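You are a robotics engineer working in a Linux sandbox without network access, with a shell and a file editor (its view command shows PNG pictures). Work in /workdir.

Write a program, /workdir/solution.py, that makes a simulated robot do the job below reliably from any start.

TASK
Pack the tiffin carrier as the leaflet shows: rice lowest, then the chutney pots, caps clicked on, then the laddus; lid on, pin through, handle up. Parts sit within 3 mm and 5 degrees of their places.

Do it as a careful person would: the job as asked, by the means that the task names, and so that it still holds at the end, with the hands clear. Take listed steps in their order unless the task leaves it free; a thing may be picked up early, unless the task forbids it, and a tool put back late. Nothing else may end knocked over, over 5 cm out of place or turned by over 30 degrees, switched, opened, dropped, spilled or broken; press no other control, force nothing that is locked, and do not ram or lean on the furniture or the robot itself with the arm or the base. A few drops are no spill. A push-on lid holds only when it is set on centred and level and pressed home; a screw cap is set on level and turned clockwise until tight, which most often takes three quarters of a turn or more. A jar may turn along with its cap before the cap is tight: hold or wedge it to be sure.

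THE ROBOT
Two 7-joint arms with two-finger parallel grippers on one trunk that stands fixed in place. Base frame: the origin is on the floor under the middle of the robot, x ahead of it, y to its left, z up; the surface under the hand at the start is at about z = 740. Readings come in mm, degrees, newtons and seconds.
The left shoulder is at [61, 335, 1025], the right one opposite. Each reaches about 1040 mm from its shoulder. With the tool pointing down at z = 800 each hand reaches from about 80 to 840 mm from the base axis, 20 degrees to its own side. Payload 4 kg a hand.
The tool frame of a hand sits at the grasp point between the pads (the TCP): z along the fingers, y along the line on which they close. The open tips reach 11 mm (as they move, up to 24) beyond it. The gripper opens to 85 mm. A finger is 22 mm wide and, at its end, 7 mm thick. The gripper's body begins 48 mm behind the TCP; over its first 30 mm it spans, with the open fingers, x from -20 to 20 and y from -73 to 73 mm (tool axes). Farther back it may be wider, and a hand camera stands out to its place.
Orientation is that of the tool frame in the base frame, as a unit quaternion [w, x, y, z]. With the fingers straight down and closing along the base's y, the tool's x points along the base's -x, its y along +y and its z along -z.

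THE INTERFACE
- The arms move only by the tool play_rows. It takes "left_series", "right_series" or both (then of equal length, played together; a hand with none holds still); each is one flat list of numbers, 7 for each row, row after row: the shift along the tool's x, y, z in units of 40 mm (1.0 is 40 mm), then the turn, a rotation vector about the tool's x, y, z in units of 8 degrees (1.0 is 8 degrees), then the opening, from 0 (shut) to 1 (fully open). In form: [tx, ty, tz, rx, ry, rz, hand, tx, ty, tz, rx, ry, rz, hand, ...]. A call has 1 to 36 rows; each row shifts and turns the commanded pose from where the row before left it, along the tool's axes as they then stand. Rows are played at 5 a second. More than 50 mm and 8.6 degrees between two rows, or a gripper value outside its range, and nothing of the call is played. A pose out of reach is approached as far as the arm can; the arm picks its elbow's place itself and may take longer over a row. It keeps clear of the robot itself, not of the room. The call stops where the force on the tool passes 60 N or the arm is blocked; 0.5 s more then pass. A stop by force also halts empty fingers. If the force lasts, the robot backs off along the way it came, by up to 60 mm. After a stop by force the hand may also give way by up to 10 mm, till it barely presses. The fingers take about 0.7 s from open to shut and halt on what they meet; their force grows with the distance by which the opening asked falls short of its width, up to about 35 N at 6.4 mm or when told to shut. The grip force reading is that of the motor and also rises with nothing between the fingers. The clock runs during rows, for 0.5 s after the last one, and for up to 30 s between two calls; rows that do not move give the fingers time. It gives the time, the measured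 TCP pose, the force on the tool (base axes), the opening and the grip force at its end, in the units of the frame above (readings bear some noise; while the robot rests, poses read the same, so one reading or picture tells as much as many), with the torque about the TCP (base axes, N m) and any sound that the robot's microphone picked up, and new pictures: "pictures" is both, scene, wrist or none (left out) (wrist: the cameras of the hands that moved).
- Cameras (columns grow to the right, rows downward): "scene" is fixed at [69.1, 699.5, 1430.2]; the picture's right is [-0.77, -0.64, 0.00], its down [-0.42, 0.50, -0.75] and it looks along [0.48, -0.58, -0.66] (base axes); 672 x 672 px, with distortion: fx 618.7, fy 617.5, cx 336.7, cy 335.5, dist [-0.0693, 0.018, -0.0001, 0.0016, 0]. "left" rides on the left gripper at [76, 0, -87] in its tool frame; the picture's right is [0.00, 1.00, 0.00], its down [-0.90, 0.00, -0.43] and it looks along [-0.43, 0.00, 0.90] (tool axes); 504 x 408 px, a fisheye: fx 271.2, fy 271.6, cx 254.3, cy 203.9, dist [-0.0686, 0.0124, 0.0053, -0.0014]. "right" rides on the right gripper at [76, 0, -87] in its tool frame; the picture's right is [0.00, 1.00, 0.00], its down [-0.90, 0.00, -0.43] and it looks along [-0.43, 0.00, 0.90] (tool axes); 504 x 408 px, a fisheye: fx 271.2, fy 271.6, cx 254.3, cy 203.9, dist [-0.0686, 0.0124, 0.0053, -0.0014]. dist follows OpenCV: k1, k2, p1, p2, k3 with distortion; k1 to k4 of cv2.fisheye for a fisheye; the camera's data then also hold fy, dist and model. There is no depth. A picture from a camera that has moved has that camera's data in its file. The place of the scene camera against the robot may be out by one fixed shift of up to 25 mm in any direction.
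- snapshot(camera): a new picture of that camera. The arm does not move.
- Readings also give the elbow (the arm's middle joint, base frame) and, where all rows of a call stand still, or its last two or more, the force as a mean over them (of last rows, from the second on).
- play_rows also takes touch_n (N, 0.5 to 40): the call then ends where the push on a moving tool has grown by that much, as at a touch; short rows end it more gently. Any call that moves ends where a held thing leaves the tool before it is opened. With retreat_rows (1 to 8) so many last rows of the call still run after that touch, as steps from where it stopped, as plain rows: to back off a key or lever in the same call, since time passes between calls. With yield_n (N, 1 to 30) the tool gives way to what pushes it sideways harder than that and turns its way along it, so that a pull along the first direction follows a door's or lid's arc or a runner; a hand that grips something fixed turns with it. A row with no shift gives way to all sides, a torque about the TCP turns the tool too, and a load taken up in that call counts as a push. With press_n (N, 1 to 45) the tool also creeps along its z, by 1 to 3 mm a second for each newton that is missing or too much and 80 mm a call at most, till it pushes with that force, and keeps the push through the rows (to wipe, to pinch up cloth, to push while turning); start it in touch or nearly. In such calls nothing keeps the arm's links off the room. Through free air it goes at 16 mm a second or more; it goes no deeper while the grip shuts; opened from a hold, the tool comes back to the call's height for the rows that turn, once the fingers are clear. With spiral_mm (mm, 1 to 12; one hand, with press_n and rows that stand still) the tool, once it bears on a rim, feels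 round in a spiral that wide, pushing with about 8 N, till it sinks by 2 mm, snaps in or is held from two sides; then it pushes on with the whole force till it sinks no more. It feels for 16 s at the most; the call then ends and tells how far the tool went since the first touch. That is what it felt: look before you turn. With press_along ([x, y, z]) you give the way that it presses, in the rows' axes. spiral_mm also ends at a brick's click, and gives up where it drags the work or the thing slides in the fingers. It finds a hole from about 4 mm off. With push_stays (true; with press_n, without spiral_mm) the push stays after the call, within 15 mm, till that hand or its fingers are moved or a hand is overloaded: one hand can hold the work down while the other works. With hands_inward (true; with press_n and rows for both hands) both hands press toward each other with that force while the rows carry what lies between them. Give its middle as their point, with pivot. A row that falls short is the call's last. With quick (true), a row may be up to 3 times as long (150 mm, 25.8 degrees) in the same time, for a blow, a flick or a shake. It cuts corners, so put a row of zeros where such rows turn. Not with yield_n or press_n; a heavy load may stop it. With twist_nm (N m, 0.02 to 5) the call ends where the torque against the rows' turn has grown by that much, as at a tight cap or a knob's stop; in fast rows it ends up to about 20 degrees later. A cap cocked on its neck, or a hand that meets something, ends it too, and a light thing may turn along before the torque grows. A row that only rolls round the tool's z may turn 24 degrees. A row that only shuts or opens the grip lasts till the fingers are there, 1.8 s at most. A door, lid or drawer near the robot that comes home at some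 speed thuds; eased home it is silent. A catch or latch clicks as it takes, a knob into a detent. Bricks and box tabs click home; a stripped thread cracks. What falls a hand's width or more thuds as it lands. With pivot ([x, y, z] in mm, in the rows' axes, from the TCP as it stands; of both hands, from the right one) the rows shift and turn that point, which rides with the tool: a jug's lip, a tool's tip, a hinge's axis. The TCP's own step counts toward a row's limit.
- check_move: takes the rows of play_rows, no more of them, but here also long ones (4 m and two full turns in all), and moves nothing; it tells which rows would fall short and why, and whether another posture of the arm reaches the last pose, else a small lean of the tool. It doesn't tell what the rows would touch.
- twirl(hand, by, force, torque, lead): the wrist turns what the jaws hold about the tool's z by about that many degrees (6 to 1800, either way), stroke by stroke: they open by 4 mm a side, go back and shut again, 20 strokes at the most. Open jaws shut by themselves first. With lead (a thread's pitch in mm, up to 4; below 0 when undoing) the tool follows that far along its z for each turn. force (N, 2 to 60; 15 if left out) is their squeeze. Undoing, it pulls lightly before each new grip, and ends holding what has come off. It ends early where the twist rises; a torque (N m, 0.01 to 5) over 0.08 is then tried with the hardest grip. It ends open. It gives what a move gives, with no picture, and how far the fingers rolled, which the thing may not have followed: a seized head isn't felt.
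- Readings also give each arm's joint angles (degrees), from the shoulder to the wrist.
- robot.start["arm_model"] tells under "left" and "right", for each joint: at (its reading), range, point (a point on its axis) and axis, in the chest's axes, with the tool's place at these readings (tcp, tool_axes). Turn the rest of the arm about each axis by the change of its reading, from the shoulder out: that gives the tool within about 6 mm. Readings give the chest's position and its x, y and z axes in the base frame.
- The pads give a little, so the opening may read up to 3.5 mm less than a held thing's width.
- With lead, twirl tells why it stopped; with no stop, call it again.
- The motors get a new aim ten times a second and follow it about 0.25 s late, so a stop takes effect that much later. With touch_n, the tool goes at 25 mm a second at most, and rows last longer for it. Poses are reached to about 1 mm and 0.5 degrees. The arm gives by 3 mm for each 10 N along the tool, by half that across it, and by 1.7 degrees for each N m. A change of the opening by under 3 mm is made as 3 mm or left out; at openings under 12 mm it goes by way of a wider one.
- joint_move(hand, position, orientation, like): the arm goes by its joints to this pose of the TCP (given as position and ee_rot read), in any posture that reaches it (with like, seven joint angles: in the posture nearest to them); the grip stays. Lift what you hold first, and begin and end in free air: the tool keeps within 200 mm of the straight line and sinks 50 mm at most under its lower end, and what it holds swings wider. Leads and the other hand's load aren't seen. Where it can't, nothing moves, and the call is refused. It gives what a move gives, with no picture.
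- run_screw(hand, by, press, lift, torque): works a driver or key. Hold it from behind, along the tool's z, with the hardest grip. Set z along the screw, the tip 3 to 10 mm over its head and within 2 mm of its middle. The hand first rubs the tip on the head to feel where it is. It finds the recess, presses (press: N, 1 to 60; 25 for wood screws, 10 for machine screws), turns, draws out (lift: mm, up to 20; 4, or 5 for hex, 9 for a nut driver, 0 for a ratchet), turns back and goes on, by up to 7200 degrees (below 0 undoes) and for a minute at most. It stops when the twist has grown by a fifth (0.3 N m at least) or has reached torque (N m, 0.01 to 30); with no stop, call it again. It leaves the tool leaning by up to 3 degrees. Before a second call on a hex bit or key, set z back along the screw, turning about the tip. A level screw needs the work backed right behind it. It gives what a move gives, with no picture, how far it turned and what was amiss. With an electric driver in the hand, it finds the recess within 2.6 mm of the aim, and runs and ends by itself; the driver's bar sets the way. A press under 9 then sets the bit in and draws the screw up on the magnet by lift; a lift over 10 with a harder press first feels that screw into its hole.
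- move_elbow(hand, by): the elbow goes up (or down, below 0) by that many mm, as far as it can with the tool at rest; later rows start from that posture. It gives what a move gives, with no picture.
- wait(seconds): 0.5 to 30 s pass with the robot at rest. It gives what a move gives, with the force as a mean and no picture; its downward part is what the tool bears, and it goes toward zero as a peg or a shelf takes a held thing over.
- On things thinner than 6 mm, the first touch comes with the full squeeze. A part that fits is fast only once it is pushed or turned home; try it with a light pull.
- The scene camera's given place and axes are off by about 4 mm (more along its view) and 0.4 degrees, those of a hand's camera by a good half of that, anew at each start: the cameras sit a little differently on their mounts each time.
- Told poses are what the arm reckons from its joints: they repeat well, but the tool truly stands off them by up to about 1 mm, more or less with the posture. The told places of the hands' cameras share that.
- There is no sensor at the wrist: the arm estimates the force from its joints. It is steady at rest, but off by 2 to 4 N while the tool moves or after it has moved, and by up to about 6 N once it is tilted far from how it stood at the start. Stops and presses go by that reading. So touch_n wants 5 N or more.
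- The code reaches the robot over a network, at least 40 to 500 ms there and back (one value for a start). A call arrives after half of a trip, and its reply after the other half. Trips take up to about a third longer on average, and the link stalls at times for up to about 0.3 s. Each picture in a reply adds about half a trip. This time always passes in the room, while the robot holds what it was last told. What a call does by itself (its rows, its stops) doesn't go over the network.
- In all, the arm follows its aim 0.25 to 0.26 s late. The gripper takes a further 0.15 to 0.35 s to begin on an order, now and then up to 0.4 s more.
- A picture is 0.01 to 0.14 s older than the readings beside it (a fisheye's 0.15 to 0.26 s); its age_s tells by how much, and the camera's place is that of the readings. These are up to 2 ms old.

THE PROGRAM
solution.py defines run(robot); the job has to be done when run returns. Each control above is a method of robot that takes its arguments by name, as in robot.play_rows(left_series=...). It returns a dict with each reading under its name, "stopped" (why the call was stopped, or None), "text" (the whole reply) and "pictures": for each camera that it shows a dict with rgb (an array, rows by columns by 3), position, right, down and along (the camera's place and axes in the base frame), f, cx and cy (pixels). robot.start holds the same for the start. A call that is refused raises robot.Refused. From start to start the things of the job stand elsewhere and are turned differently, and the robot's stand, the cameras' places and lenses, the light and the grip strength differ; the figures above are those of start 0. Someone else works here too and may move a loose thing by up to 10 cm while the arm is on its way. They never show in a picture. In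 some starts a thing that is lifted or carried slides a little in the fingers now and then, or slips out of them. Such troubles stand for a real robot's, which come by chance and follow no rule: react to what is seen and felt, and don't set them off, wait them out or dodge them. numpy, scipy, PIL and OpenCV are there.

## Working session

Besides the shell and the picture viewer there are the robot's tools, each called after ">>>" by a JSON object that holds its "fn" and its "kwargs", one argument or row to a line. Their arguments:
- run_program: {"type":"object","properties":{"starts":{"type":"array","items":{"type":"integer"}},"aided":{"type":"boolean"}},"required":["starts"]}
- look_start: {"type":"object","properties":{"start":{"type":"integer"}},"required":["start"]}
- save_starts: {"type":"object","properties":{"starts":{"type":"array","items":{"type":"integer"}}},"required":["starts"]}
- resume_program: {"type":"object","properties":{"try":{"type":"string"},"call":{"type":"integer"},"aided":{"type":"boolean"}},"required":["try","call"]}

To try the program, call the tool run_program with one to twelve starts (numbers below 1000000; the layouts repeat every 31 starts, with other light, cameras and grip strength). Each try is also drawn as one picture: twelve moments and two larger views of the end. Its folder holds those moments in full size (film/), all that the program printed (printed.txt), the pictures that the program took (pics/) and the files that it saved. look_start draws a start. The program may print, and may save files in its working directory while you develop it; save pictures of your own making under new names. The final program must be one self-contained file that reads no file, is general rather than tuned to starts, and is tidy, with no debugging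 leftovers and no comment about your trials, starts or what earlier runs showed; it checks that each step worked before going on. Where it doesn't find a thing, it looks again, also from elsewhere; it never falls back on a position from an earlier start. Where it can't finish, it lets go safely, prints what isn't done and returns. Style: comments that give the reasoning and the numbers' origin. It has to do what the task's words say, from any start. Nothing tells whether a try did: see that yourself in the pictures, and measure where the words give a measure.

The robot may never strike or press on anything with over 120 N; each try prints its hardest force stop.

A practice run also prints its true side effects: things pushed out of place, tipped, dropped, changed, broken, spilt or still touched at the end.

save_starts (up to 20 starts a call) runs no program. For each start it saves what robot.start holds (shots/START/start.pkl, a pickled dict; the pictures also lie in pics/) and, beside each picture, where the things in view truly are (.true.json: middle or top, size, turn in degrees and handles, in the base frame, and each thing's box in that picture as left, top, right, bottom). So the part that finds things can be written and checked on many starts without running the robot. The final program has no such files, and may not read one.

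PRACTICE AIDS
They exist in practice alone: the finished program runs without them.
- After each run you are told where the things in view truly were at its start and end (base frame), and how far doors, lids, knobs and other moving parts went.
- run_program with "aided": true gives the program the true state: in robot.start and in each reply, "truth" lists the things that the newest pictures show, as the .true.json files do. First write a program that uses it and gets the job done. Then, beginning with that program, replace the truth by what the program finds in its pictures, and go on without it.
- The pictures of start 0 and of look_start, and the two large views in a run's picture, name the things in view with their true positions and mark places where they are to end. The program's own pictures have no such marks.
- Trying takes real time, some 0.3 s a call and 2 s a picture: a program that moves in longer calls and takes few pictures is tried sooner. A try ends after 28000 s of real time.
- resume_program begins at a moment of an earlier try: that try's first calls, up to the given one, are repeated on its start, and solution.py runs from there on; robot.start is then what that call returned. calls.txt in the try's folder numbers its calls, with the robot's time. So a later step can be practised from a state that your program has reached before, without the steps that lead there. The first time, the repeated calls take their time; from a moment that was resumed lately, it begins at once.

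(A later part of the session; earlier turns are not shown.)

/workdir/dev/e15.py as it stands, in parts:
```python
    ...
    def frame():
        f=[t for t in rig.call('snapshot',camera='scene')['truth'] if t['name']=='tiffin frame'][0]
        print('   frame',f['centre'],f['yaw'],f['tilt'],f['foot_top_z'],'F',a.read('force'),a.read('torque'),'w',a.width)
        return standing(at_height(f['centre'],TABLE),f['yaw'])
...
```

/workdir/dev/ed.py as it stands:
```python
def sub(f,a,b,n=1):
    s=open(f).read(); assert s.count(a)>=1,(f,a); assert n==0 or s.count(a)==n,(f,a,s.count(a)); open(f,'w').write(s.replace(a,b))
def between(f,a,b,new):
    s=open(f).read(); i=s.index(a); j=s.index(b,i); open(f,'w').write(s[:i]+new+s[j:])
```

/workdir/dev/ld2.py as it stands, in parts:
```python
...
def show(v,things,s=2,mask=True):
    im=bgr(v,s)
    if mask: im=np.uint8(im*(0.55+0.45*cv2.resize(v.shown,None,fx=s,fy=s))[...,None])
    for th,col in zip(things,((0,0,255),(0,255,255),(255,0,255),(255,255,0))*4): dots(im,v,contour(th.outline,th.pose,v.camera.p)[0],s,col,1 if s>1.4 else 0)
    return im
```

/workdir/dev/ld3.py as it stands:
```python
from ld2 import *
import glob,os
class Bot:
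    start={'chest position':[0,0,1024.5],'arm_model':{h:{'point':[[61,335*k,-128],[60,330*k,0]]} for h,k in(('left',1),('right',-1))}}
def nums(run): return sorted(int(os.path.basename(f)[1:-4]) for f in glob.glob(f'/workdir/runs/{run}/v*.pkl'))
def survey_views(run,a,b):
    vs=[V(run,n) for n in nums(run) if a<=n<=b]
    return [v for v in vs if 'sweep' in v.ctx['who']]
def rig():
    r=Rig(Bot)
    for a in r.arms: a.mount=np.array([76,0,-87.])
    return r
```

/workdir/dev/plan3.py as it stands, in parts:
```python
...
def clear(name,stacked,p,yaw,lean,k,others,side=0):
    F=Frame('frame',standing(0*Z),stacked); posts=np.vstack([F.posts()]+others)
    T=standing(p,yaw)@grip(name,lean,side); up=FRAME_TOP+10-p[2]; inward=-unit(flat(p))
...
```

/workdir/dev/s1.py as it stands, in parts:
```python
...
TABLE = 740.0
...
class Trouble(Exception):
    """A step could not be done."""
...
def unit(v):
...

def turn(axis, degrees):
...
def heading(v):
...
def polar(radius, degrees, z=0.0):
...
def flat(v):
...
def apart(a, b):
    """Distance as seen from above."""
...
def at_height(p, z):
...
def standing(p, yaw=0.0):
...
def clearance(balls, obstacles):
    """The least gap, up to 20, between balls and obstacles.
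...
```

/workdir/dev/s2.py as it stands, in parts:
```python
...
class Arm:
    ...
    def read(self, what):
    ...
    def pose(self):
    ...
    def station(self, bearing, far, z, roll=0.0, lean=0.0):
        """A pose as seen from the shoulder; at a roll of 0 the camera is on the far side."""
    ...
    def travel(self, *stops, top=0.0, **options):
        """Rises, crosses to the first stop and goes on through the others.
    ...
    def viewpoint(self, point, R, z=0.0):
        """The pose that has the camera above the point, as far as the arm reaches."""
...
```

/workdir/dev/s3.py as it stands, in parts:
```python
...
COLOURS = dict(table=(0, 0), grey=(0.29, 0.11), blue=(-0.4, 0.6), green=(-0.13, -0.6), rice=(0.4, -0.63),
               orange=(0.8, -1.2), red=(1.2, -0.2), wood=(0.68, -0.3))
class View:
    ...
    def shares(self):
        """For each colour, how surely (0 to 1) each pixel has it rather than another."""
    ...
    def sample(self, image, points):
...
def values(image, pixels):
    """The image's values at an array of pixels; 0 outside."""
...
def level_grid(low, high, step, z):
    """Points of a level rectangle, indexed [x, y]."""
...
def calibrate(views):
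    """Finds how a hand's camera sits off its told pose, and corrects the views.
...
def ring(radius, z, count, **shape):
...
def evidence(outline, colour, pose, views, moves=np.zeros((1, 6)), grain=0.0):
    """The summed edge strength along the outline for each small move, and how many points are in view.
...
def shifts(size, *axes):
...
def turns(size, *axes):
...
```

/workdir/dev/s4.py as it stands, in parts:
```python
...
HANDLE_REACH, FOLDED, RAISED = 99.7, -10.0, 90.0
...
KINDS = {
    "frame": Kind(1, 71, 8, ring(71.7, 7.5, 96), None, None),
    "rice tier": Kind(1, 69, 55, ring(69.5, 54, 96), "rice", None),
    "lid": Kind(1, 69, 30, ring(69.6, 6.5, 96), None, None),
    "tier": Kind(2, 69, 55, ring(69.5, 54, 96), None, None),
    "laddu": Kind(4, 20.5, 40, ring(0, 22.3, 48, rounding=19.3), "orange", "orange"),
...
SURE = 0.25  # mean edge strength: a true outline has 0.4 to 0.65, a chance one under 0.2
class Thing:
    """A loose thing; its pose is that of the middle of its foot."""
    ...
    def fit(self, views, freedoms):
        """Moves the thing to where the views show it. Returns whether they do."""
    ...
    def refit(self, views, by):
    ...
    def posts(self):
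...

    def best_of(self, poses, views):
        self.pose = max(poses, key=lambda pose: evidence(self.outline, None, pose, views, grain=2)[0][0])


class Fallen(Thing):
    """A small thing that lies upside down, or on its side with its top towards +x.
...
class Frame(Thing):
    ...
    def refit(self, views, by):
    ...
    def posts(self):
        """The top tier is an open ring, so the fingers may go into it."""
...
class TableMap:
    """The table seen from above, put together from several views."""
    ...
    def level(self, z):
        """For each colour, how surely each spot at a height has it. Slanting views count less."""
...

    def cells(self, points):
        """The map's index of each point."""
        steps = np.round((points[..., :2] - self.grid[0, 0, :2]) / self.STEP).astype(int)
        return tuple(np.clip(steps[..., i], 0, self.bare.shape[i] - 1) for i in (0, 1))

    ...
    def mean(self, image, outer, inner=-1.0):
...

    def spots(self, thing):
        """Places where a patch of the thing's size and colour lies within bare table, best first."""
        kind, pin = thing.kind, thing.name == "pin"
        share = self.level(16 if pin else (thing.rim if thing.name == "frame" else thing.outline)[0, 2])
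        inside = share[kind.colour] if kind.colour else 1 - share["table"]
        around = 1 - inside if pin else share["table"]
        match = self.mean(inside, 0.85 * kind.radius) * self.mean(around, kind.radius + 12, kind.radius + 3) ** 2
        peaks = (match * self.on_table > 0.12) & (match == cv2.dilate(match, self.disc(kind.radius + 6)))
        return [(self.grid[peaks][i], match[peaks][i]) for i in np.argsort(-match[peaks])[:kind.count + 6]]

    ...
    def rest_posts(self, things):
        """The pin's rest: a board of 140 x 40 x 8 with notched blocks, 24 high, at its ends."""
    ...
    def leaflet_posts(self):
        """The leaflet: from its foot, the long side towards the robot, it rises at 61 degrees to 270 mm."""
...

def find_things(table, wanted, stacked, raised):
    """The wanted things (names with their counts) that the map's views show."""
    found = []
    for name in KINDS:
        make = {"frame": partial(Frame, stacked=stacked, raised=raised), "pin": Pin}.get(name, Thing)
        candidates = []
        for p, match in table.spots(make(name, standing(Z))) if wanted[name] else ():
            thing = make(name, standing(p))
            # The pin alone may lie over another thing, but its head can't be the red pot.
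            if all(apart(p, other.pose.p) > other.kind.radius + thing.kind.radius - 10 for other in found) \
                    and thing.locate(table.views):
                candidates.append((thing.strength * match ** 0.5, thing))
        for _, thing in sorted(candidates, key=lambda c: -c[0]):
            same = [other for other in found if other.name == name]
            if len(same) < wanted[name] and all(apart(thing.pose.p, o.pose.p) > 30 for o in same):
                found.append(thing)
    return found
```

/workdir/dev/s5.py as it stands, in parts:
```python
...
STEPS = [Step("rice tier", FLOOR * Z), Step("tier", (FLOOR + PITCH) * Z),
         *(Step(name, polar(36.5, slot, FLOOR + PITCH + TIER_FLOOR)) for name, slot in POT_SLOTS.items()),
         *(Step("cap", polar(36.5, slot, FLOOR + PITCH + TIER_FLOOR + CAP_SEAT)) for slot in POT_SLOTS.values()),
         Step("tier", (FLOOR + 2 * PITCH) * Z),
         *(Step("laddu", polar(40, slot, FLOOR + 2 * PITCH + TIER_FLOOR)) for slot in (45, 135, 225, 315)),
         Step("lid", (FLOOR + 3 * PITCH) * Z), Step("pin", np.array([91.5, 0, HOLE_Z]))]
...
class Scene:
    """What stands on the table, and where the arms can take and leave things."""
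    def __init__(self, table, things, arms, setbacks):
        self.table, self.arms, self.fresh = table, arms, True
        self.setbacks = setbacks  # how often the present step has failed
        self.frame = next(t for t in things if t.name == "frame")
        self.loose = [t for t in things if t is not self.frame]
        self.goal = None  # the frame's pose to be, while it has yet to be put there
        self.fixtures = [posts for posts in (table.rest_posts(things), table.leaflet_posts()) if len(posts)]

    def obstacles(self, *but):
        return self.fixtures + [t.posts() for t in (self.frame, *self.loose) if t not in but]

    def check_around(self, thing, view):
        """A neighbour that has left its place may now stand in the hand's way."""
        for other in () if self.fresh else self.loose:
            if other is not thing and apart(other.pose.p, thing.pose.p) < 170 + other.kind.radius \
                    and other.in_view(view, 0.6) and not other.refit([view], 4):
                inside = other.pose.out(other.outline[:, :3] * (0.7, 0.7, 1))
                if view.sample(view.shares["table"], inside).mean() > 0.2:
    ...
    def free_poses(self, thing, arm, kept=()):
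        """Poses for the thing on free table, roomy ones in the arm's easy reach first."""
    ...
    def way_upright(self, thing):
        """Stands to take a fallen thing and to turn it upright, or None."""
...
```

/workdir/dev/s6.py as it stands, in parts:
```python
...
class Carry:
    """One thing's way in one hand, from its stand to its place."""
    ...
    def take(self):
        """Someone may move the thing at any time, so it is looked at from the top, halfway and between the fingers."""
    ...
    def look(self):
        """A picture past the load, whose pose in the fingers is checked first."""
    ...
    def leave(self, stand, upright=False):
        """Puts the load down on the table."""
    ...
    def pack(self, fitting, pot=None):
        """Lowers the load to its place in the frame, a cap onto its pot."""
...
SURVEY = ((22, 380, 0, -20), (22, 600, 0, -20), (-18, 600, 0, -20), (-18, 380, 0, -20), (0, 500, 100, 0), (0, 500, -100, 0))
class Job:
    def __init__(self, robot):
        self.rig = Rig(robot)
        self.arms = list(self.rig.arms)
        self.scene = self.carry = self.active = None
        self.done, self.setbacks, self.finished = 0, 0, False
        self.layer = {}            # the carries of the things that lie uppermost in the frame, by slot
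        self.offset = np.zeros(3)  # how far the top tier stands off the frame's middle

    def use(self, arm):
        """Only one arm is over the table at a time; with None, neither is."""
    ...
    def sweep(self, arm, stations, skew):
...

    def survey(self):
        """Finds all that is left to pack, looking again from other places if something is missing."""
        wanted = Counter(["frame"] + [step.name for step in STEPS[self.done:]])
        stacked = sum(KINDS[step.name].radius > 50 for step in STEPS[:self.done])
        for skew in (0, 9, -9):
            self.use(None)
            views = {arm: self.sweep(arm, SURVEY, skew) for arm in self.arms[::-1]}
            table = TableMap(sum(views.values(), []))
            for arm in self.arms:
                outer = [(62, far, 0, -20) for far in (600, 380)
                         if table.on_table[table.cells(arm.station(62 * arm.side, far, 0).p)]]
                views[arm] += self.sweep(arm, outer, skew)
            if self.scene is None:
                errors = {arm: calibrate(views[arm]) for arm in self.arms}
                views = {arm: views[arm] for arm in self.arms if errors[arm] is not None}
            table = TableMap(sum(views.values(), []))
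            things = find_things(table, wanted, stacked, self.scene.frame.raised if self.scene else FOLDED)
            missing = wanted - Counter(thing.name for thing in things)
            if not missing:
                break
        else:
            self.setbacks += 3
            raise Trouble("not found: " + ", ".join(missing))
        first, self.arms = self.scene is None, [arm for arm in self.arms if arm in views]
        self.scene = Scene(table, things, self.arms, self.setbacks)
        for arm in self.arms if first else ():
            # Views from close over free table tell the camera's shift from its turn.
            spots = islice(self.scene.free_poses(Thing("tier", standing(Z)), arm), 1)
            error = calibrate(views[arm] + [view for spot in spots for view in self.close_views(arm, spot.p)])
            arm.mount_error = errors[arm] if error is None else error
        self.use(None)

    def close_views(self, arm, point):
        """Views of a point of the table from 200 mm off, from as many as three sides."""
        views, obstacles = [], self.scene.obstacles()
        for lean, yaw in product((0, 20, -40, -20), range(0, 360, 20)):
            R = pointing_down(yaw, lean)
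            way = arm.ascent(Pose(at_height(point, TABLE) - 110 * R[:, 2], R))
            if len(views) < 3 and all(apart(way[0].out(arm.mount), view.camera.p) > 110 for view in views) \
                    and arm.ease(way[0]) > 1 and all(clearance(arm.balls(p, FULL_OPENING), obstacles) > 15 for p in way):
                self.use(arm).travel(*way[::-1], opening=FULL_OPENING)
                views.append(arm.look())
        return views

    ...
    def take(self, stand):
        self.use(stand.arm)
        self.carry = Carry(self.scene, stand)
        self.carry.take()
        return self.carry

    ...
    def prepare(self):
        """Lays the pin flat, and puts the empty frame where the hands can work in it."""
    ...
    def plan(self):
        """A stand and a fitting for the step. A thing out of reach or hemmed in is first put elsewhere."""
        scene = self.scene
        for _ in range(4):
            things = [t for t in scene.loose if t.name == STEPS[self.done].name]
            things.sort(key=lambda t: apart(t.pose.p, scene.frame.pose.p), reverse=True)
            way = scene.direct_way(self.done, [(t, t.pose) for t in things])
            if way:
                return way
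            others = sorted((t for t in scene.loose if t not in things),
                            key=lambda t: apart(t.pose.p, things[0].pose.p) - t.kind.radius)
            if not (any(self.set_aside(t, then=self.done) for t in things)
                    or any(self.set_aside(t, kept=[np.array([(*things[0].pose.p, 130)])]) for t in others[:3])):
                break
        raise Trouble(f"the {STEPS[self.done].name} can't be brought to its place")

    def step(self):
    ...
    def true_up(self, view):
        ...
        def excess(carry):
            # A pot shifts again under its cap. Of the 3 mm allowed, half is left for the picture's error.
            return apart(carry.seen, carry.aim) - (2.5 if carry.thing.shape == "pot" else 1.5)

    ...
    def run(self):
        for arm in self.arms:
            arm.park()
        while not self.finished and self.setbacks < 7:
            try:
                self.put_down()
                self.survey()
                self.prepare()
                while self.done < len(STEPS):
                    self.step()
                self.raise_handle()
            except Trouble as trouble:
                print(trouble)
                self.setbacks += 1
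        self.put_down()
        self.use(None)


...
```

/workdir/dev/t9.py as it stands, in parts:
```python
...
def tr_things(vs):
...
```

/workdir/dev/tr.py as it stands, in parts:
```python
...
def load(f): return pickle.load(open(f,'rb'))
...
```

>>> {"fn": "run_program", "kwargs": {
  "starts": [9,11],
  "aided": true
}}

```text
start 9: the program ran to its end; ended at 513 s after 187 calls; force stops 0; side effects: none; picture: runs/030_start9/film.png
truly, at the start (base frame, mm): tiffin frame middle [596.0, 58.0, 843.0], turned 87.0 degrees; rice tier middle [454.0, 295.0, 767.0], turned 41.0 degrees; tiffin tier middle [682.0, 288.0, 767.0], turned -86.0 degrees; tiffin tier middle [669.0, 470.0, 767.0], turned -101.0 degrees; chutney pot middle [439.0, -108.0, 755.0], turned -165.0 degrees; chutney pot middle [758.0, 61.0, 755.0], turned 157.0 degrees; chutney pot middle [430.0, -368.0, 755.0], turned -113.0 degrees; laddu middle [750.0, -71.0, 759.0], turned 29.0 degrees; laddu middle [457.0, -178.0, 759.0], turned -15.0 degrees; laddu middle [539.0, -292.0, 759.0], turned 89.0 degrees; laddu middle [658.0, -298.0, 759.0], turned 146.0 degrees; tiffin lid middle [479.0, 517.0, 755.0], turned 83.0 degrees; locking pin middle [833.0, -163.0, 746.0], turned -105.0 degrees; blue pot cap middle [800.0, -302.0, 745.0], turned 13.0 degrees; blue pot cap middle [439.0, 49.0, 745.0], turned 103.0 degrees; blue pot cap middle [440.0, -282.0, 745.0], turned 133.0 degrees
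truly, at the end (base frame, mm): tiffin frame middle [596.0, 58.0, 843.0], turned 87.0 degrees; rice tier middle [454.0, 295.0, 767.0], turned 41.0 degrees; tiffin tier middle [682.0, 288.0, 767.0], turned -86.0 degrees; tiffin tier middle [669.0, 470.0, 767.0], turned -101.0 degrees; chutney pot middle [439.0, -108.0, 755.0], turned -165.0 degrees; chutney pot middle [758.0, 61.0, 755.0], turned 157.0 degrees; chutney pot middle [430.0, -368.0, 755.0], turned -113.0 degrees; laddu middle [750.0, -71.0, 759.0], turned 29.0 degrees; laddu middle [457.0, -178.0, 759.0], turned -15.0 degrees; laddu middle [539.0, -292.0, 759.0], turned 89.0 degrees; laddu middle [658.0, -298.0, 759.0], turned 146.0 degrees; tiffin lid middle [479.0, 517.0, 755.0], turned 83.0 degrees; locking pin middle [833.0, -163.0, 746.0], turned -105.0 degrees; blue pot cap middle [534.0, -205.0, 745.0], turned -16.0 degrees; blue pot cap middle [517.0, 680.0, 745.0], turned -139.0 degrees; blue pot cap middle [547.0, -401.0, 745.0], turned 173.0 degrees
cap 1 plan 0.1 [ 546. -436.  740.] -108
T the fingers missed the cap
cap 1 plan 0.6 [525. 656. 740.] -60
T the fingers missed the cap
cap 1 plan 0.3 [ 567. -163.  740.] -48
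  -> 179 3 [ 567. -163.  740.] 132 blue pot cap d[ 1. -1.  5.] tilt180 yaw-15.0 True 0.65 [ 1.4 -1.5  0. ]
T cap the cap is no longer where it was

start 11: the program ran to its end; ended at 420 s after 164 calls; force stops 0; side effects: none; picture: runs/030_start11/film.png
truly, at the start (base frame, mm): tiffin frame middle [586.0, 74.0, 843.0], turned 121.0 degrees; rice tier middle [457.0, 286.0, 767.0], turned -91.0 degrees; tiffin tier middle [628.0, 297.0, 767.0], turned -91.0 degrees; tiffin tier middle [705.0, 488.0, 767.0], turned -72.0 degrees; chutney pot middle [533.0, -271.0, 755.0], turned 173.0 degrees; chutney pot middle [420.0, 28.0, 755.0], turned -75.0 degrees; chutney pot middle [478.0, -186.0, 755.0], turned 61.0 degrees; laddu middle [770.0, 178.0, 759.0], turned -27.0 degrees; laddu middle [652.0, -277.0, 759.0], turned 73.0 degrees; laddu middle [586.0, -108.0, 759.0], turned -43.0 degrees; laddu middle [572.0, -424.0, 759.0], turned -50.0 degrees; tiffin lid middle [505.0, 495.0, 755.0], turned -99.0 degrees; locking pin middle [735.0, -15.0, 746.0], turned -87.0 degrees; blue pot cap middle [489.0, -91.0, 745.0], turned -81.0 degrees; blue pot cap middle [447.0, -292.0, 745.0], turned 173.0 degrees; blue pot cap middle [488.0, -414.0, 745.0], turned 65.0 degrees
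truly, at the end (base frame, mm): tiffin frame middle [586.0, 74.0, 843.0], turned 121.0 degrees; rice tier middle [457.0, 286.0, 767.0], turned -91.0 degrees; tiffin tier middle [628.0, 297.0, 767.0], turned -91.0 degrees; tiffin tier middle [705.0, 488.0, 767.0], turned -72.0 degrees; chutney pot middle [533.0, -271.0, 755.0], turned 173.0 degrees; chutney pot middle [420.0, 28.0, 755.0], turned -75.0 degrees; chutney pot middle [478.0, -186.0, 755.0], turned 61.0 degrees; laddu middle [770.0, 178.0, 759.0], turned -27.0 degrees; laddu middle [652.0, -277.0, 759.0], turned 73.0 degrees; laddu middle [586.0, -108.0, 759.0], turned -43.0 degrees; laddu middle [572.0, -424.0, 759.0], turned -50.0 degrees; tiffin lid middle [505.0, 495.0, 755.0], turned -99.0 degrees; locking pin middle [735.0, -15.0, 746.0], turned -87.0 degrees; blue pot cap middle [654.0, -450.0, 745.0], turned -77.0 degrees; blue pot cap middle [674.0, -347.0, 745.0], turned 148.0 degrees; pin rest middle [673.0, -150.0, 752.0], turned -90.0 degrees
cap 1 plan 0.1 [ 672. -373.  740.] -108
T the fingers missed the cap
cap 1 plan 0.1 [ 483. -478.  740.] -108
T the fingers missed the cap
cap 1 plan 0.2 [ 651. -478.  740.] -108
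T the fingers missed the cap
```

```bash
cd /workdir/dev; for s in 9 11; do grep "before close\|after open\|set_down\|TROUBLE" ../runs/030_start$s/dev.txt | cut -c1-130; done; cat > tl8.py <<'E'
from tl3 import *
import re,sys
run=sys.argv[1]; L=[int(m) for m in re.findall(r'#(\d+)\s+(?:before close|after open)',open(f'/workdir/runs/{run}/dev.txt').read())][:8]
ims=[bgr(V(run,n))[130:370,130:380] for n in L]; cv2.imwrite('/workdir/v/a.png',np.vstack([np.hstack(ims[:4]),np.hstack(ims[4:8])]))
E
python tl8.py 030_start11
```

```text
#71   set_down [ 0.9 -0.2  0.5] 
#74   after open [([547.0, -436.0, 745.0], 0)]
#76   before close [([547.0, -436.0, 745.0], 0)]
#81   set_down [-0.6  0.7  0.2] EARLY
#83   after open [([547.0, -401.0, 746.0], 180)]
#86   before close [([547.0, -401.0, 745.0], 180)]
#87 TROUBLE ['run', 'h', 'leave', 'turn_upright'] h33 the fingers missed the cap
#89   after open [([547.0, -401.0, 745.0], 180)]
#109   set_down [0.9 0.5 0.8] 
#112   after open [([525.0, 657.0, 745.0], 0)]
#114   before close [([525.0, 657.0, 745.0], 0)]
#119   set_down [ 0.  -0.4  1.8] EARLY
#121   after open [([517.0, 680.0, 745.0], 180)]
#124   before close [([517.0, 680.0, 745.0], 180)]
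#125 TROUBLE ['run', 'h', 'leave', 'turn_upright'] h33 the fingers missed the cap
#127   after open [([517.0, 680.0, 745.0], 180)]
#148   set_down [-0.4  0.1  0.5] 
#151   after open [([565.0, -163.0, 745.0], 0)]
#153   before close [([565.0, -163.0, 745.0], 0)]
#158   set_down [ 0.3 -0.4  1.7] EARLY
#160   after open [([565.0, -165.0, 767.0], 90)]
#163   before close [([565.0, -165.0, 767.0], 90)]
#168   set_down [ 0.6 -0.3  1.6] EARLY
#170   after open [([568.0, -164.0, 745.0], 180)]
#186 TROUBLE ['<module>', 'run', 'take', '_t'] h25 the cap is no longer where it was
#71   set_down [0.2 0.1 0.7] 
#74   after open [([672.0, -374.0, 745.0], 0)]
#76   before close [([672.0, -374.0, 745.0], 0)]
#81   set_down [0.4 0.7 0.6] EARLY
#83   after open [([674.0, -347.0, 745.0], 180)]
#86   before close [([674.0, -347.0, 745.0], 180)]
#87 TROUBLE ['run', 'h', 'leave', 'turn_upright'] h33 the fingers missed the cap
#89   after open [([674.0, -347.0, 745.0], 180)]
#108   set_down [-0.7  0.8  0.2] 
#111   after open [([482.0, -478.0, 745.0], 0)]
#113   before close [([482.0, -478.0, 745.0], 0)]
#118   set_down [-0.5 -0.3  0.9] EARLY
#120   after open [([485.0, -455.0, 759.0], 146)]
#123   before close [([480.0, -444.0, 745.0], 180)]
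#124 TROUBLE ['run', 'h', 'leave', 'turn_upright'] h33 the fingers missed the cap
#126   after open [([480.0, -444.0, 745.0], 180)]
#145   set_down [ 0.4 -0.3 -2.1] 
#148   after open [([652.0, -478.0, 745.0], 0)]
#150   before close [([652.0, -478.0, 745.0], 0)]
#155   set_down [ 0.4 -0.3  0.3] EARLY
#157   after open [([654.0, -450.0, 745.0], 180)]
#160   before close [([654.0, -450.0, 745.0], 180)]
#161 TROUBLE ['run', 'h', 'leave', 'turn_upright'] h32 the fingers missed the cap
#163   after open [([654.0, -450.0, 745.0], 180)]
```

View /workdir/v/a.png

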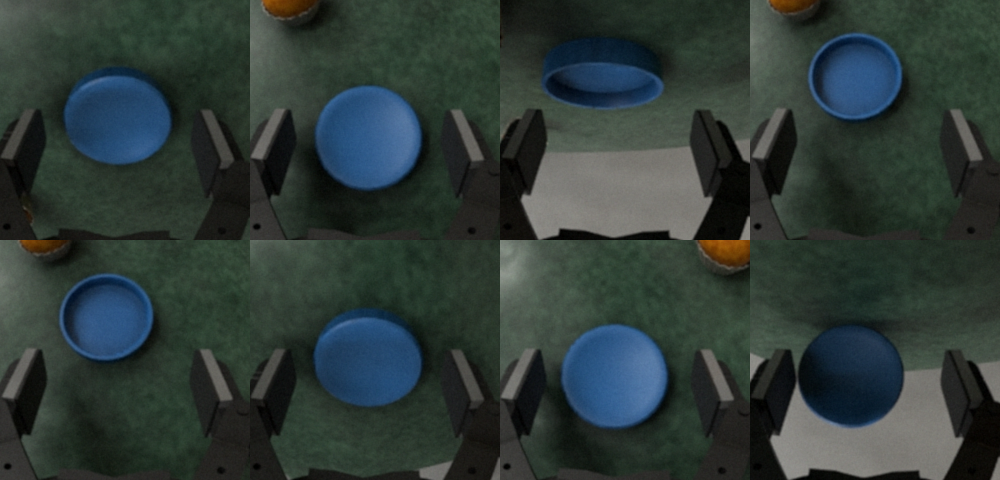

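```bash
cd /workdir/dev
cat > tl9.py <<'E'
from tl3 import *
def groups(run):
    G=[]; last=None
    for n in nums(run):
        D=pickle.load(open(f'/workdir/runs/{run}/v{n:03d}.pkl','rb'))
        if 'close_views' not in D['ctx']['who'] or 'survey' in D['ctx']['who'] and D['ctx']['done']==0 and n<60: last=None; continue
        p=D['p']+110*D['R'][:,2]
        if last is None or apart(p,last)>6: G.append([])
        G[-1].append(n); last=p
    for g in G:
        vs=[V(run,n) for n in g]; p=at_height(vs[0].tool.out(110*Z),TABLE)
        t=min(tr_things(vs),key=lambda t:apart(t['centre'],p),default=None)
        yield g[-1],vs,p,t
def hollow(th,vs,r,depth):
    tot=cnt=0; top=th.kind.height
    for v in vs:
        ray=th.pose.p+top*Z-v.camera.p; o=ring(r,top-depth,48); o=o[o[:,:2]@unit(ray[:2])>0.6*r]
        t,c=evidence(o,None,th.pose,[v],np.array(shifts(1,*np.outer((-1,-.5,0,.5,1,1.5),Z)))); tot+=t.max(); cnt+=c
    return tot/max(cnt,1)
def cup(th,vs):
    n=polar(np.cos(.5),np.arange(0,360,10),np.sin(.5)); P=th.pose.p+21*Z+18*n; tot=w=1e-6
    for v in vs:
        k=np.clip((unit(v.camera.p-P)*n).sum(1)-.3,0,1)*v.sample(v.shown,P); tot=tot+k*(v.sample(v.tones,P)[:,1]>-0.5); w=w+k
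    m=(tot/w)@n/36; return np.hypot(*m[:2]),heading(-m)
def side(name,p,vs):
    R=[]
    for y in range(0,360,20):
        f=Fallen(name,standing(p,y)); f.fit(vs,shifts(10,X,Y)+turns(12,Z)); R.append(f)
    return max(R,key=lambda f:f.strength)
if __name__=='__main__':
  out=[]
  for run in('028_start1','028_start7','029_start7','029_start9','029_start33','030_start9'):
    for n,vs,p,t in groups(run):
        lab=f"{t['name'][-3:]} t{t.get('tilt')}" if t else '???'; s=f"{lab:9}{run[2:]}:{n} "
        la=Thing('laddu',standing(p)); la.refit(vs,10); ca=Thing('cap',standing(p)); ca.refit(vs,10); po=Thing('white pot',standing(p)); po.refit(vs,10)
        inner=level_grid(p-10,p+10,4,TABLE+20); sh={c:np.mean([v.sample(v.shares[c],inner).mean() for v in vs]) for c in COLOURS}; col=max(sh,key=sh.get)
        s+=f"{col}{sh[col]:.1f} "
        if col=='orange': s+="L%.2f cup %.2f@%.0f"%(la.strength,*cup(la,vs))
        elif col=='blue': f=side('cap',p,vs); s+=f"C{ca.strength:.2f} hol{hollow(ca,vs,25,9.5):.2f} side{f.strength:.2f}@{f.pose.yaw:.0f}"
        else: f=side('white pot',p,vs); s+=f"P{po.strength:.2f} hol{hollow(po,vs,21,9):.2f} side{f.strength:.2f}@{f.pose.yaw:.0f}"
        out.append(s)
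  print('\n'.join(sorted(out)))
E
python tl9.py
```

```text
???      8_start7:131 grey0.9 P0.41 hol0.03 side0.10@-20
???      9_start7:285 grey0.9 P0.42 hol0.03 side0.11@0
???      9_start7:347 orange0.9 L0.57 cup 0.00@-78
???      9_start7:382 grey0.9 P0.43 hol0.19 side0.11@160
???      9_start7:413 orange0.9 L0.58 cup 0.00@-40
cap t0   9_start33:141 blue1.0 C0.68 hol0.12 side0.10@0
cap t0   9_start33:98 blue1.0 C0.69 hol0.11 side0.09@180
cap t0   9_start7:103 blue1.0 C0.68 hol0.15 side0.08@0
cap t0   9_start7:118 blue1.0 C0.67 hol0.14 side0.10@-60
cap t0   9_start9:100 blue1.0 C0.68 hol0.17 side0.10@0
cap t0   9_start9:143 blue1.0 C0.71 hol0.06 side0.09@80
cap t0   9_start9:404 blue1.0 C0.70 hol0.14 side0.09@0
cap t180 0_start9:179 blue0.9 C0.64 hol0.56 side0.13@20
cap t90  9_start33:133 blue0.9 C0.10 hol0.00 side0.44@35
cap t90  9_start9:134 blue0.9 C0.09 hol-0.04 side0.42@-108
ddu t0   9_start33:203 orange0.9 L0.59 cup 0.00@-59
ddu t0   9_start33:59 orange0.9 L0.59 cup 0.00@-40
ddu t0   9_start7:201 orange0.9 L0.58 cup 0.00@-80
ddu t0   9_start7:61 orange0.9 L0.55 cup 0.00@-60
ddu t0   9_start9:227 orange0.9 L0.53 cup 0.00@-41
ddu t0   9_start9:371 orange0.9 L0.56 cup 0.00@-25
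ddu t0   9_start9:471 orange0.9 L0.55 cup 0.00@-41
ddu t0   9_start9:61 orange0.9 L0.57 cup 0.00@-23
ddu t71  9_start33:236 orange0.8 L0.38 cup 0.25@70
ddu t71  9_start33:91 orange0.8 L0.37 cup 0.25@118
ddu t71  9_start7:238 orange0.8 L0.38 cup 0.24@-65
ddu t71  9_start7:96 orange0.7 L0.37 cup 0.25@69
ddu t71  9_start9:259 orange0.8 L0.35 cup 0.25@70
ddu t71  9_start9:93 orange0.8 L0.35 cup 0.24@145
pot t0   9_start33:162 grey0.9 P0.48 hol0.26 side0.14@-40
pot t0   9_start33:246 red0.7 P0.63 hol0.41 side0.17@-20
pot t0   9_start33:393 grey0.9 P0.52 hol0.17 side0.13@160
pot t0   9_start33:445 red1.0 P0.58 hol0.30 side0.14@-20
pot t0   9_start7:156 grey0.9 P0.45 hol0.13 side0.13@120
pot t0   9_start7:243 red0.8 P0.56 hol0.40 side0.18@140
pot t0   9_start7:456 red0.9 P0.56 hol0.22 side0.15@160
pot t0   9_start9:184 grey0.9 P0.53 hol0.18 side0.11@140
pot t0   9_start9:269 red1.0 P0.60 hol0.30 side0.12@180
pot t0   9_start9:440 grey0.9 P0.51 hol0.21 side0.12@180
pot t180 9_start33:289 grey0.9 P0.41 hol0.01 side0.12@-40
pot t180 9_start9:312 grey0.9 P0.40 hol0.02 side0.12@120
pot t88  8_start1:85 grey0.8 P0.15 hol0.09 side0.34@60
pot t88  8_start7:88 grey0.9 P0.14 hol0.08 side0.37@34
pot t88  9_start33:196 grey0.7 P0.15 hol0.04 side0.31@71
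pot t88  9_start7:191 grey0.9 P0.15 hol0.04 side0.34@-35
pot t88  9_start9:220 grey0.8 P0.14 hol0.08 side0.33@95
```

```bash
cd /workdir/dev; cat > tl10.py <<'E'
from tl9 import *
D=[]
for run in('028_start7','029_start7','029_start9','029_start33'):
    for n,vs,p,t in groups(run):
        po=Thing('white pot',standing(p)); po.refit(vs,10)
        inner=level_grid(p-10,p+10,4,TABLE+20)
        if po.strength>.3 and np.mean([v.sample(v.shares['grey'],inner).mean() for v in vs])>.5: D.append((po,vs))
for r,d in((21,9),(21,8),(21,10),(21,11),(20.5,10),(20,10),(21.5,8),(21,7)): print(r,d,sorted(round(float(hollow(po,vs,r,d)),2) for po,vs in D))
E
python tl10.py; cat > p5.py <<'E'
from ed import *
sub('s4.py','''    def best_of(self, poses, views):''','''    def hollowness(self, views, radius, depth):
        """The edge strength where a floor this far below the top meets the far wall."""
        floor, found = ring(radius, self.kind.height - depth, 48), np.zeros(2)
        for v in views:
            far = floor[floor[:, :3] @ self.pose.R.T @ unit(flat(self.pose.p - v.camera.p)) > 0.6 * radius]
            total, count = evidence(far, None, self.pose, [v], np.array(shifts(0.5, *np.outer(range(-2, 4), Z))))
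            found += total.max(), count
        return found[0] / max(found[1], 1)

    def best_of(self, poses, views):''')
sub('s4.py','''    def spots(self, thing):
        """Places where a patch of the thing's size and colour lies within bare table, best first."""
        kind, pin = thing.kind, thing.name == "pin"
        share = self.level(16 if pin else (thing.rim if thing.name == "frame" else thing.outline)[0, 2])
        inside = share[kind.colour] if kind.colour else 1 - share["table"]
        around = 1 - inside if pin else share["table"]
''','''    def spots(self, kind, z):
        """Places where a patch of the kind's size and colour lies at a height within bare table, best first."""
        share = self.level(z)
        inside = share[kind.colour] if kind.colour else 1 - share["table"]
        around = 1 - inside if kind is KINDS["pin"] else share["table"]
''')
sub('s4.py','''        for p, match in table.spots(make(name, standing(Z))) if wanted[name] else ():
''','''        z = {"frame": make(name, standing(Z)).outline[:0], "pin": 16}
''') if 0 else None
between('s4.py','def find_things(','            thing = make(name','''def find_things(table, wanted, stacked, raised):
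    """The wanted things (names with their counts) that the map's views show."""
    found = []
    for name, kind in KINDS.items():
        make, z = Thing, kind.outline[0, 2]
        if name == "frame":
            make = partial(Frame, stacked=stacked, raised=raised)
            z = make(name, standing(Z)).rim[0, 2]
        elif name == "pin":
            make, z = Pin, 16
        candidates = []
        for p, match in table.spots(kind, z) if wanted[name] else ():
''')
open('s4.py','a').write('''

def examine(name, p, views):
    """A small thing near a place as close views show it, upright or fallen; None if it isn't there."""
    thing = Thing(name, standing(p))
    if name == "laddu":
        if not thing.refit(views, 10):
            return None
        # Only on its side does it show the white cup above its middle, on a quarter of this ring.
        normals = polar(0.88, np.arange(0, 360, 10), 0.48)
        points, white, weights = thing.pose.p + 21 * Z + 18 * normals, 0, 1e-6
        for v in views:
            weight = ((unit(v.camera.p - points) * normals).sum(1) - 0.3).clip(0) * v.sample(v.shown, points)
            white, weights = white + weight * (v.sample(v.tones, points)[:, 1] > -0.5), weights + weight
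        cup = flat(white / weights @ normals) / len(normals)
        return Fallen(name, standing(thing.pose.p, heading(-cup))) if np.linalg.norm(cup) > 0.1 else thing
    over, sides = Fallen(name, thing.pose, upside_down=True), [Fallen(name, standing(p, a)) for a in range(0, 360, 20)]
    over.refit(views, 10)
    for side in sides:
        side.fit(views, shifts(10, X, Y) + turns(12, Z))
    best = max([over, *sides], key=lambda fallen: fallen.strength)
    if best is not over or best.strength < SURE:
        return best if best.strength > SURE else None
    # A cap's top gives under 0.2 and its inside over 0.5; a pot's foot under 0.05 and its chutney over 0.12.
    if over.hollowness(views, 25, 9.5) > 0.33 if name == "cap" else over.hollowness(views, 21, 9) < 0.08:
        return over
    thing.pose, inside = over.pose, level_grid(over.pose.p - 10, over.pose.p + 10, 4, TABLE + 20)
    return thing if max(v.sample(v.shares[thing.kind.colour], inside).mean() for v in views) > 0.4 else None
''')
sub('s5.py','''        self.fixtures = [posts for posts in (table.rest_posts(things), table.leaflet_posts()) if len(posts)]

    def obstacles(self, *but):
        return self.fixtures + [t.posts() for t in (self.frame, *self.loose) if t not in but]
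''','''        self.fixtures = [posts for posts in (table.rest_posts(things), table.leaflet_posts()) if len(posts)]
        self.odd = []     # places where something small lies that is not known yet

    def obstacles(self, *but):
        odd = [np.array([(*at_height(p, TABLE + 53), 30)]) for p in self.odd]
        return self.fixtures + odd + [t.posts() for t in (self.frame, *self.loose) if t not in but]

    def mark_odd_spots(self):
        spots = self.table.spots(KINDS["white pot"]._replace(count=30, colour=None), 24)
        self.odd = [p for p, _ in spots if clearance(np.array([(*p, 0)]), self.obstacles()) > 10][:5]
''')
between('s6.py','    def survey(self):','    def close_views','''    def survey(self):
        """Finds what is left to pack. After each setback it looks from other places."""
        wanted = Counter(["frame"] + [step.name for step in STEPS[self.done:]])
        stacked, skew = sum(KINDS[step.name].radius > 50 for step in STEPS[:self.done]), (0, 9, -9)[self.setbacks % 3]
        first = self.scene is None
        self.use(None)
        views = {arm: self.sweep(arm, SURVEY, skew) for arm in self.arms[::-1]}
        table = TableMap(sum(views.values(), []))
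        for arm in self.arms:
            outer = [(62, far, 0, -20) for far in (600, 380)
                     if table.on_table[table.cells(arm.station(62 * arm.side, far, 0).p)]]
            views[arm] += self.sweep(arm, outer, skew)
        if first:  # an arm that sees too little of the table to calibrate on has no work there either
            errors = {arm: calibrate(views[arm]) for arm in self.arms}
            views = {arm: views[arm] for arm in self.arms if errors[arm] is not None}
        table = TableMap(sum(views.values(), []))
        things = find_things(table, wanted, stacked, FOLDED if first else self.scene.frame.raised)
        if not things or things[0].name != "frame":
            raise Trouble("the frame is not to be seen")
        self.arms = [arm for arm in self.arms if arm in views]
        self.scene = scene = Scene(table, things, self.arms, self.setbacks)
        if self.missing():
            scene.mark_odd_spots()
        table.forget_pictures()
        if first:
            self.upright = [thing.pose.p for thing in things]
            for arm in self.arms:
                # Views from close over free table tell the camera's shift from its turn.
                spots = islice(scene.free_poses(Thing("tier", standing(Z)), arm), 1)
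                error = calibrate(views[arm] + [view for spot in spots for view in self.close_views(arm, spot.p)])
                arm.mount_error = errors[arm] if error is None else error
        self.use(None)

    def missing(self):
        return Counter(step.name for step in STEPS[self.done:]) - Counter(thing.name for thing in self.scene.loose)

    def look_closely(self, names, p):
        """Which of the small things lies near a place, and how; None if none does."""
        arm = min(self.arms, key=lambda a: apart(a.shoulder, p))
        views = self.close_views(arm, p) or [self.use(arm).travel(arm.viewpoint(p, arm.pose.R)) or arm.look()]
        return next(filter(None, (examine(name, p, views) for name in names)), None)

    def take_stock(self):
        """Looks at the small things that have shifted, and at odd spots for those that are missing."""
        scene = self.scene
        for n, thing in enumerate(scene.loose):
            if thing.shape in Fallen.LYING and all(apart(thing.pose.p, p) > 4 for p in self.upright):
                scene.loose[n] = thing = self.look_closely([thing.name], thing.pose.p) or thing
                self.upright += [thing.pose.p] * (not thing.tilt)
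        for p in scene.odd:
            names = [name for name in self.missing() if name.split()[-1] in Fallen.LYING]
            thing = names and self.look_closely(names, p)
            if thing:
                scene.loose.append(thing)
                scene.odd = [other for other in scene.odd if apart(other, thing.pose.p) > 30]

    def stand_up_fallen(self):
        """Turns a fallen thing upright. Returns whether there was one."""
        for thing in self.scene.loose:
            way = thing.tilt and self.scene.way_upright(thing)
            if way:
                self.take(way[0]).leave(way[1], upright=True)
                return True
        return False

''')
sub('s4.py','''    def cells(self, points):''','''    def forget_pictures(self):
        """Frees some 300 MB once all is found."""
        for view in self.views:
            view.edge_maps.clear()
        self.views, self.levels = [], {}

    def cells(self, points):''')
sub('s6.py','''        self.offset = np.zeros(3)  # how far''','''        self.upright = []          # places at which things are known to stand upright
        self.offset = np.zeros(3)  # how far''')
sub('s6.py','''        self.carry = Carry(self.scene, stand)
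''','''        self.carry = Carry(self.scene, stand)
        self.upright = [p for p in self.upright if apart(p, stand.pose.p) > 15]
''')
sub('s6.py','''            things = [t for t in scene.loose if t.name == STEPS[self.done].name]
''','''            things = [t for t in scene.loose if t.name == STEPS[self.done].name and not t.tilt]
            if not things:
                raise Trouble(f"no upright {STEPS[self.done].name} is to be seen")
''')
sub('s6.py','''                self.survey()
                self.prepare()
''','''                self.survey()
                self.take_stock()
                if self.stand_up_fallen():
                    self.setbacks += 1
                    continue
                if self.missing() and self.setbacks < 2:  # later on, it may come to light as others are packed
                    raise Trouble("not found: " + ", ".join(self.missing()))
                self.prepare()
''')
sub('s6.py','self.setbacks < 7:','self.setbacks < 10:')
sub('s6.py','''(2.5 if carry.thing.shape == "pot" else 1.5)''','''(2.5 if carry.thing.shape == "pot" else 1.3)''')
sub('s6.py','Of the 3 mm allowed, half is left','Of the 3 mm allowed, over half is left')
E
python p5.py; python - <<'E'
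import sys; sys.path.insert(0,'/workdir/dev')
from tl9 import *
for run in('028_start7','029_start7','029_start9','030_start9'):
    s=''
    for n,vs,p,t in groups(run):
        r=[(nm,examine(nm,p,vs)) for nm in('laddu','cap','red pot','white pot')]
        s+=f" | {t and t['name'][-3:]}{t and t.get('tilt')}:"+','.join(f"{nm[:3]}{x.tilt}" for nm,x in r if x)
    print(s)
E
```

```text
21 9 [0.01, 0.02, 0.03, 0.03, 0.13, 0.17, 0.18, 0.19, 0.21, 0.26]
21 8 [0.03, 0.05, 0.05, 0.05, 0.14, 0.18, 0.18, 0.19, 0.21, 0.27]
21 10 [0.0, 0.01, 0.02, 0.02, 0.12, 0.16, 0.18, 0.18, 0.2, 0.25]
21 11 [-0.0, 0.01, 0.01, 0.02, 0.11, 0.15, 0.15, 0.16, 0.16, 0.25]
20.5 10 [-0.0, 0.01, 0.01, 0.02, 0.11, 0.15, 0.16, 0.16, 0.16, 0.25]
20 10 [0.0, -0.0, 0.01, 0.01, 0.09, 0.1, 0.11, 0.12, 0.12, 0.2]
21.5 8 [0.08, 0.11, 0.12, 0.12, 0.13, 0.17, 0.17, 0.18, 0.21, 0.24]
21 7 [0.07, 0.11, 0.11, 0.11, 0.13, 0.17, 0.17, 0.18, 0.21, 0.24]
 | pot88:red90,whi90 | NoneNone:red180,whi180
 | ddu0:lad0 | ddu71:lad71 | cap0:cap0 | cap0:cap0 | pot0:whi0 | pot88:red90,whi90 | ddu0:lad0 | ddu71:lad71 | pot0:lad71,red0 | NoneNone:red180,whi180 | NoneNone:lad0 | NoneNone:whi0 | NoneNone:lad0 | pot0:lad0,red0
 | ddu0:lad0 | ddu71:lad71 | cap0:cap0 | cap90:cap90 | cap0:cap0 | pot0:whi0 | pot88:red90,whi90 | ddu0:lad0 | ddu71:lad71 | pot0:red0 | pot180:red180,whi180 | ddu0:lad0 | cap0:cap0 | pot0:whi0 | ddu0:lad0
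 | cap180:cap180
```

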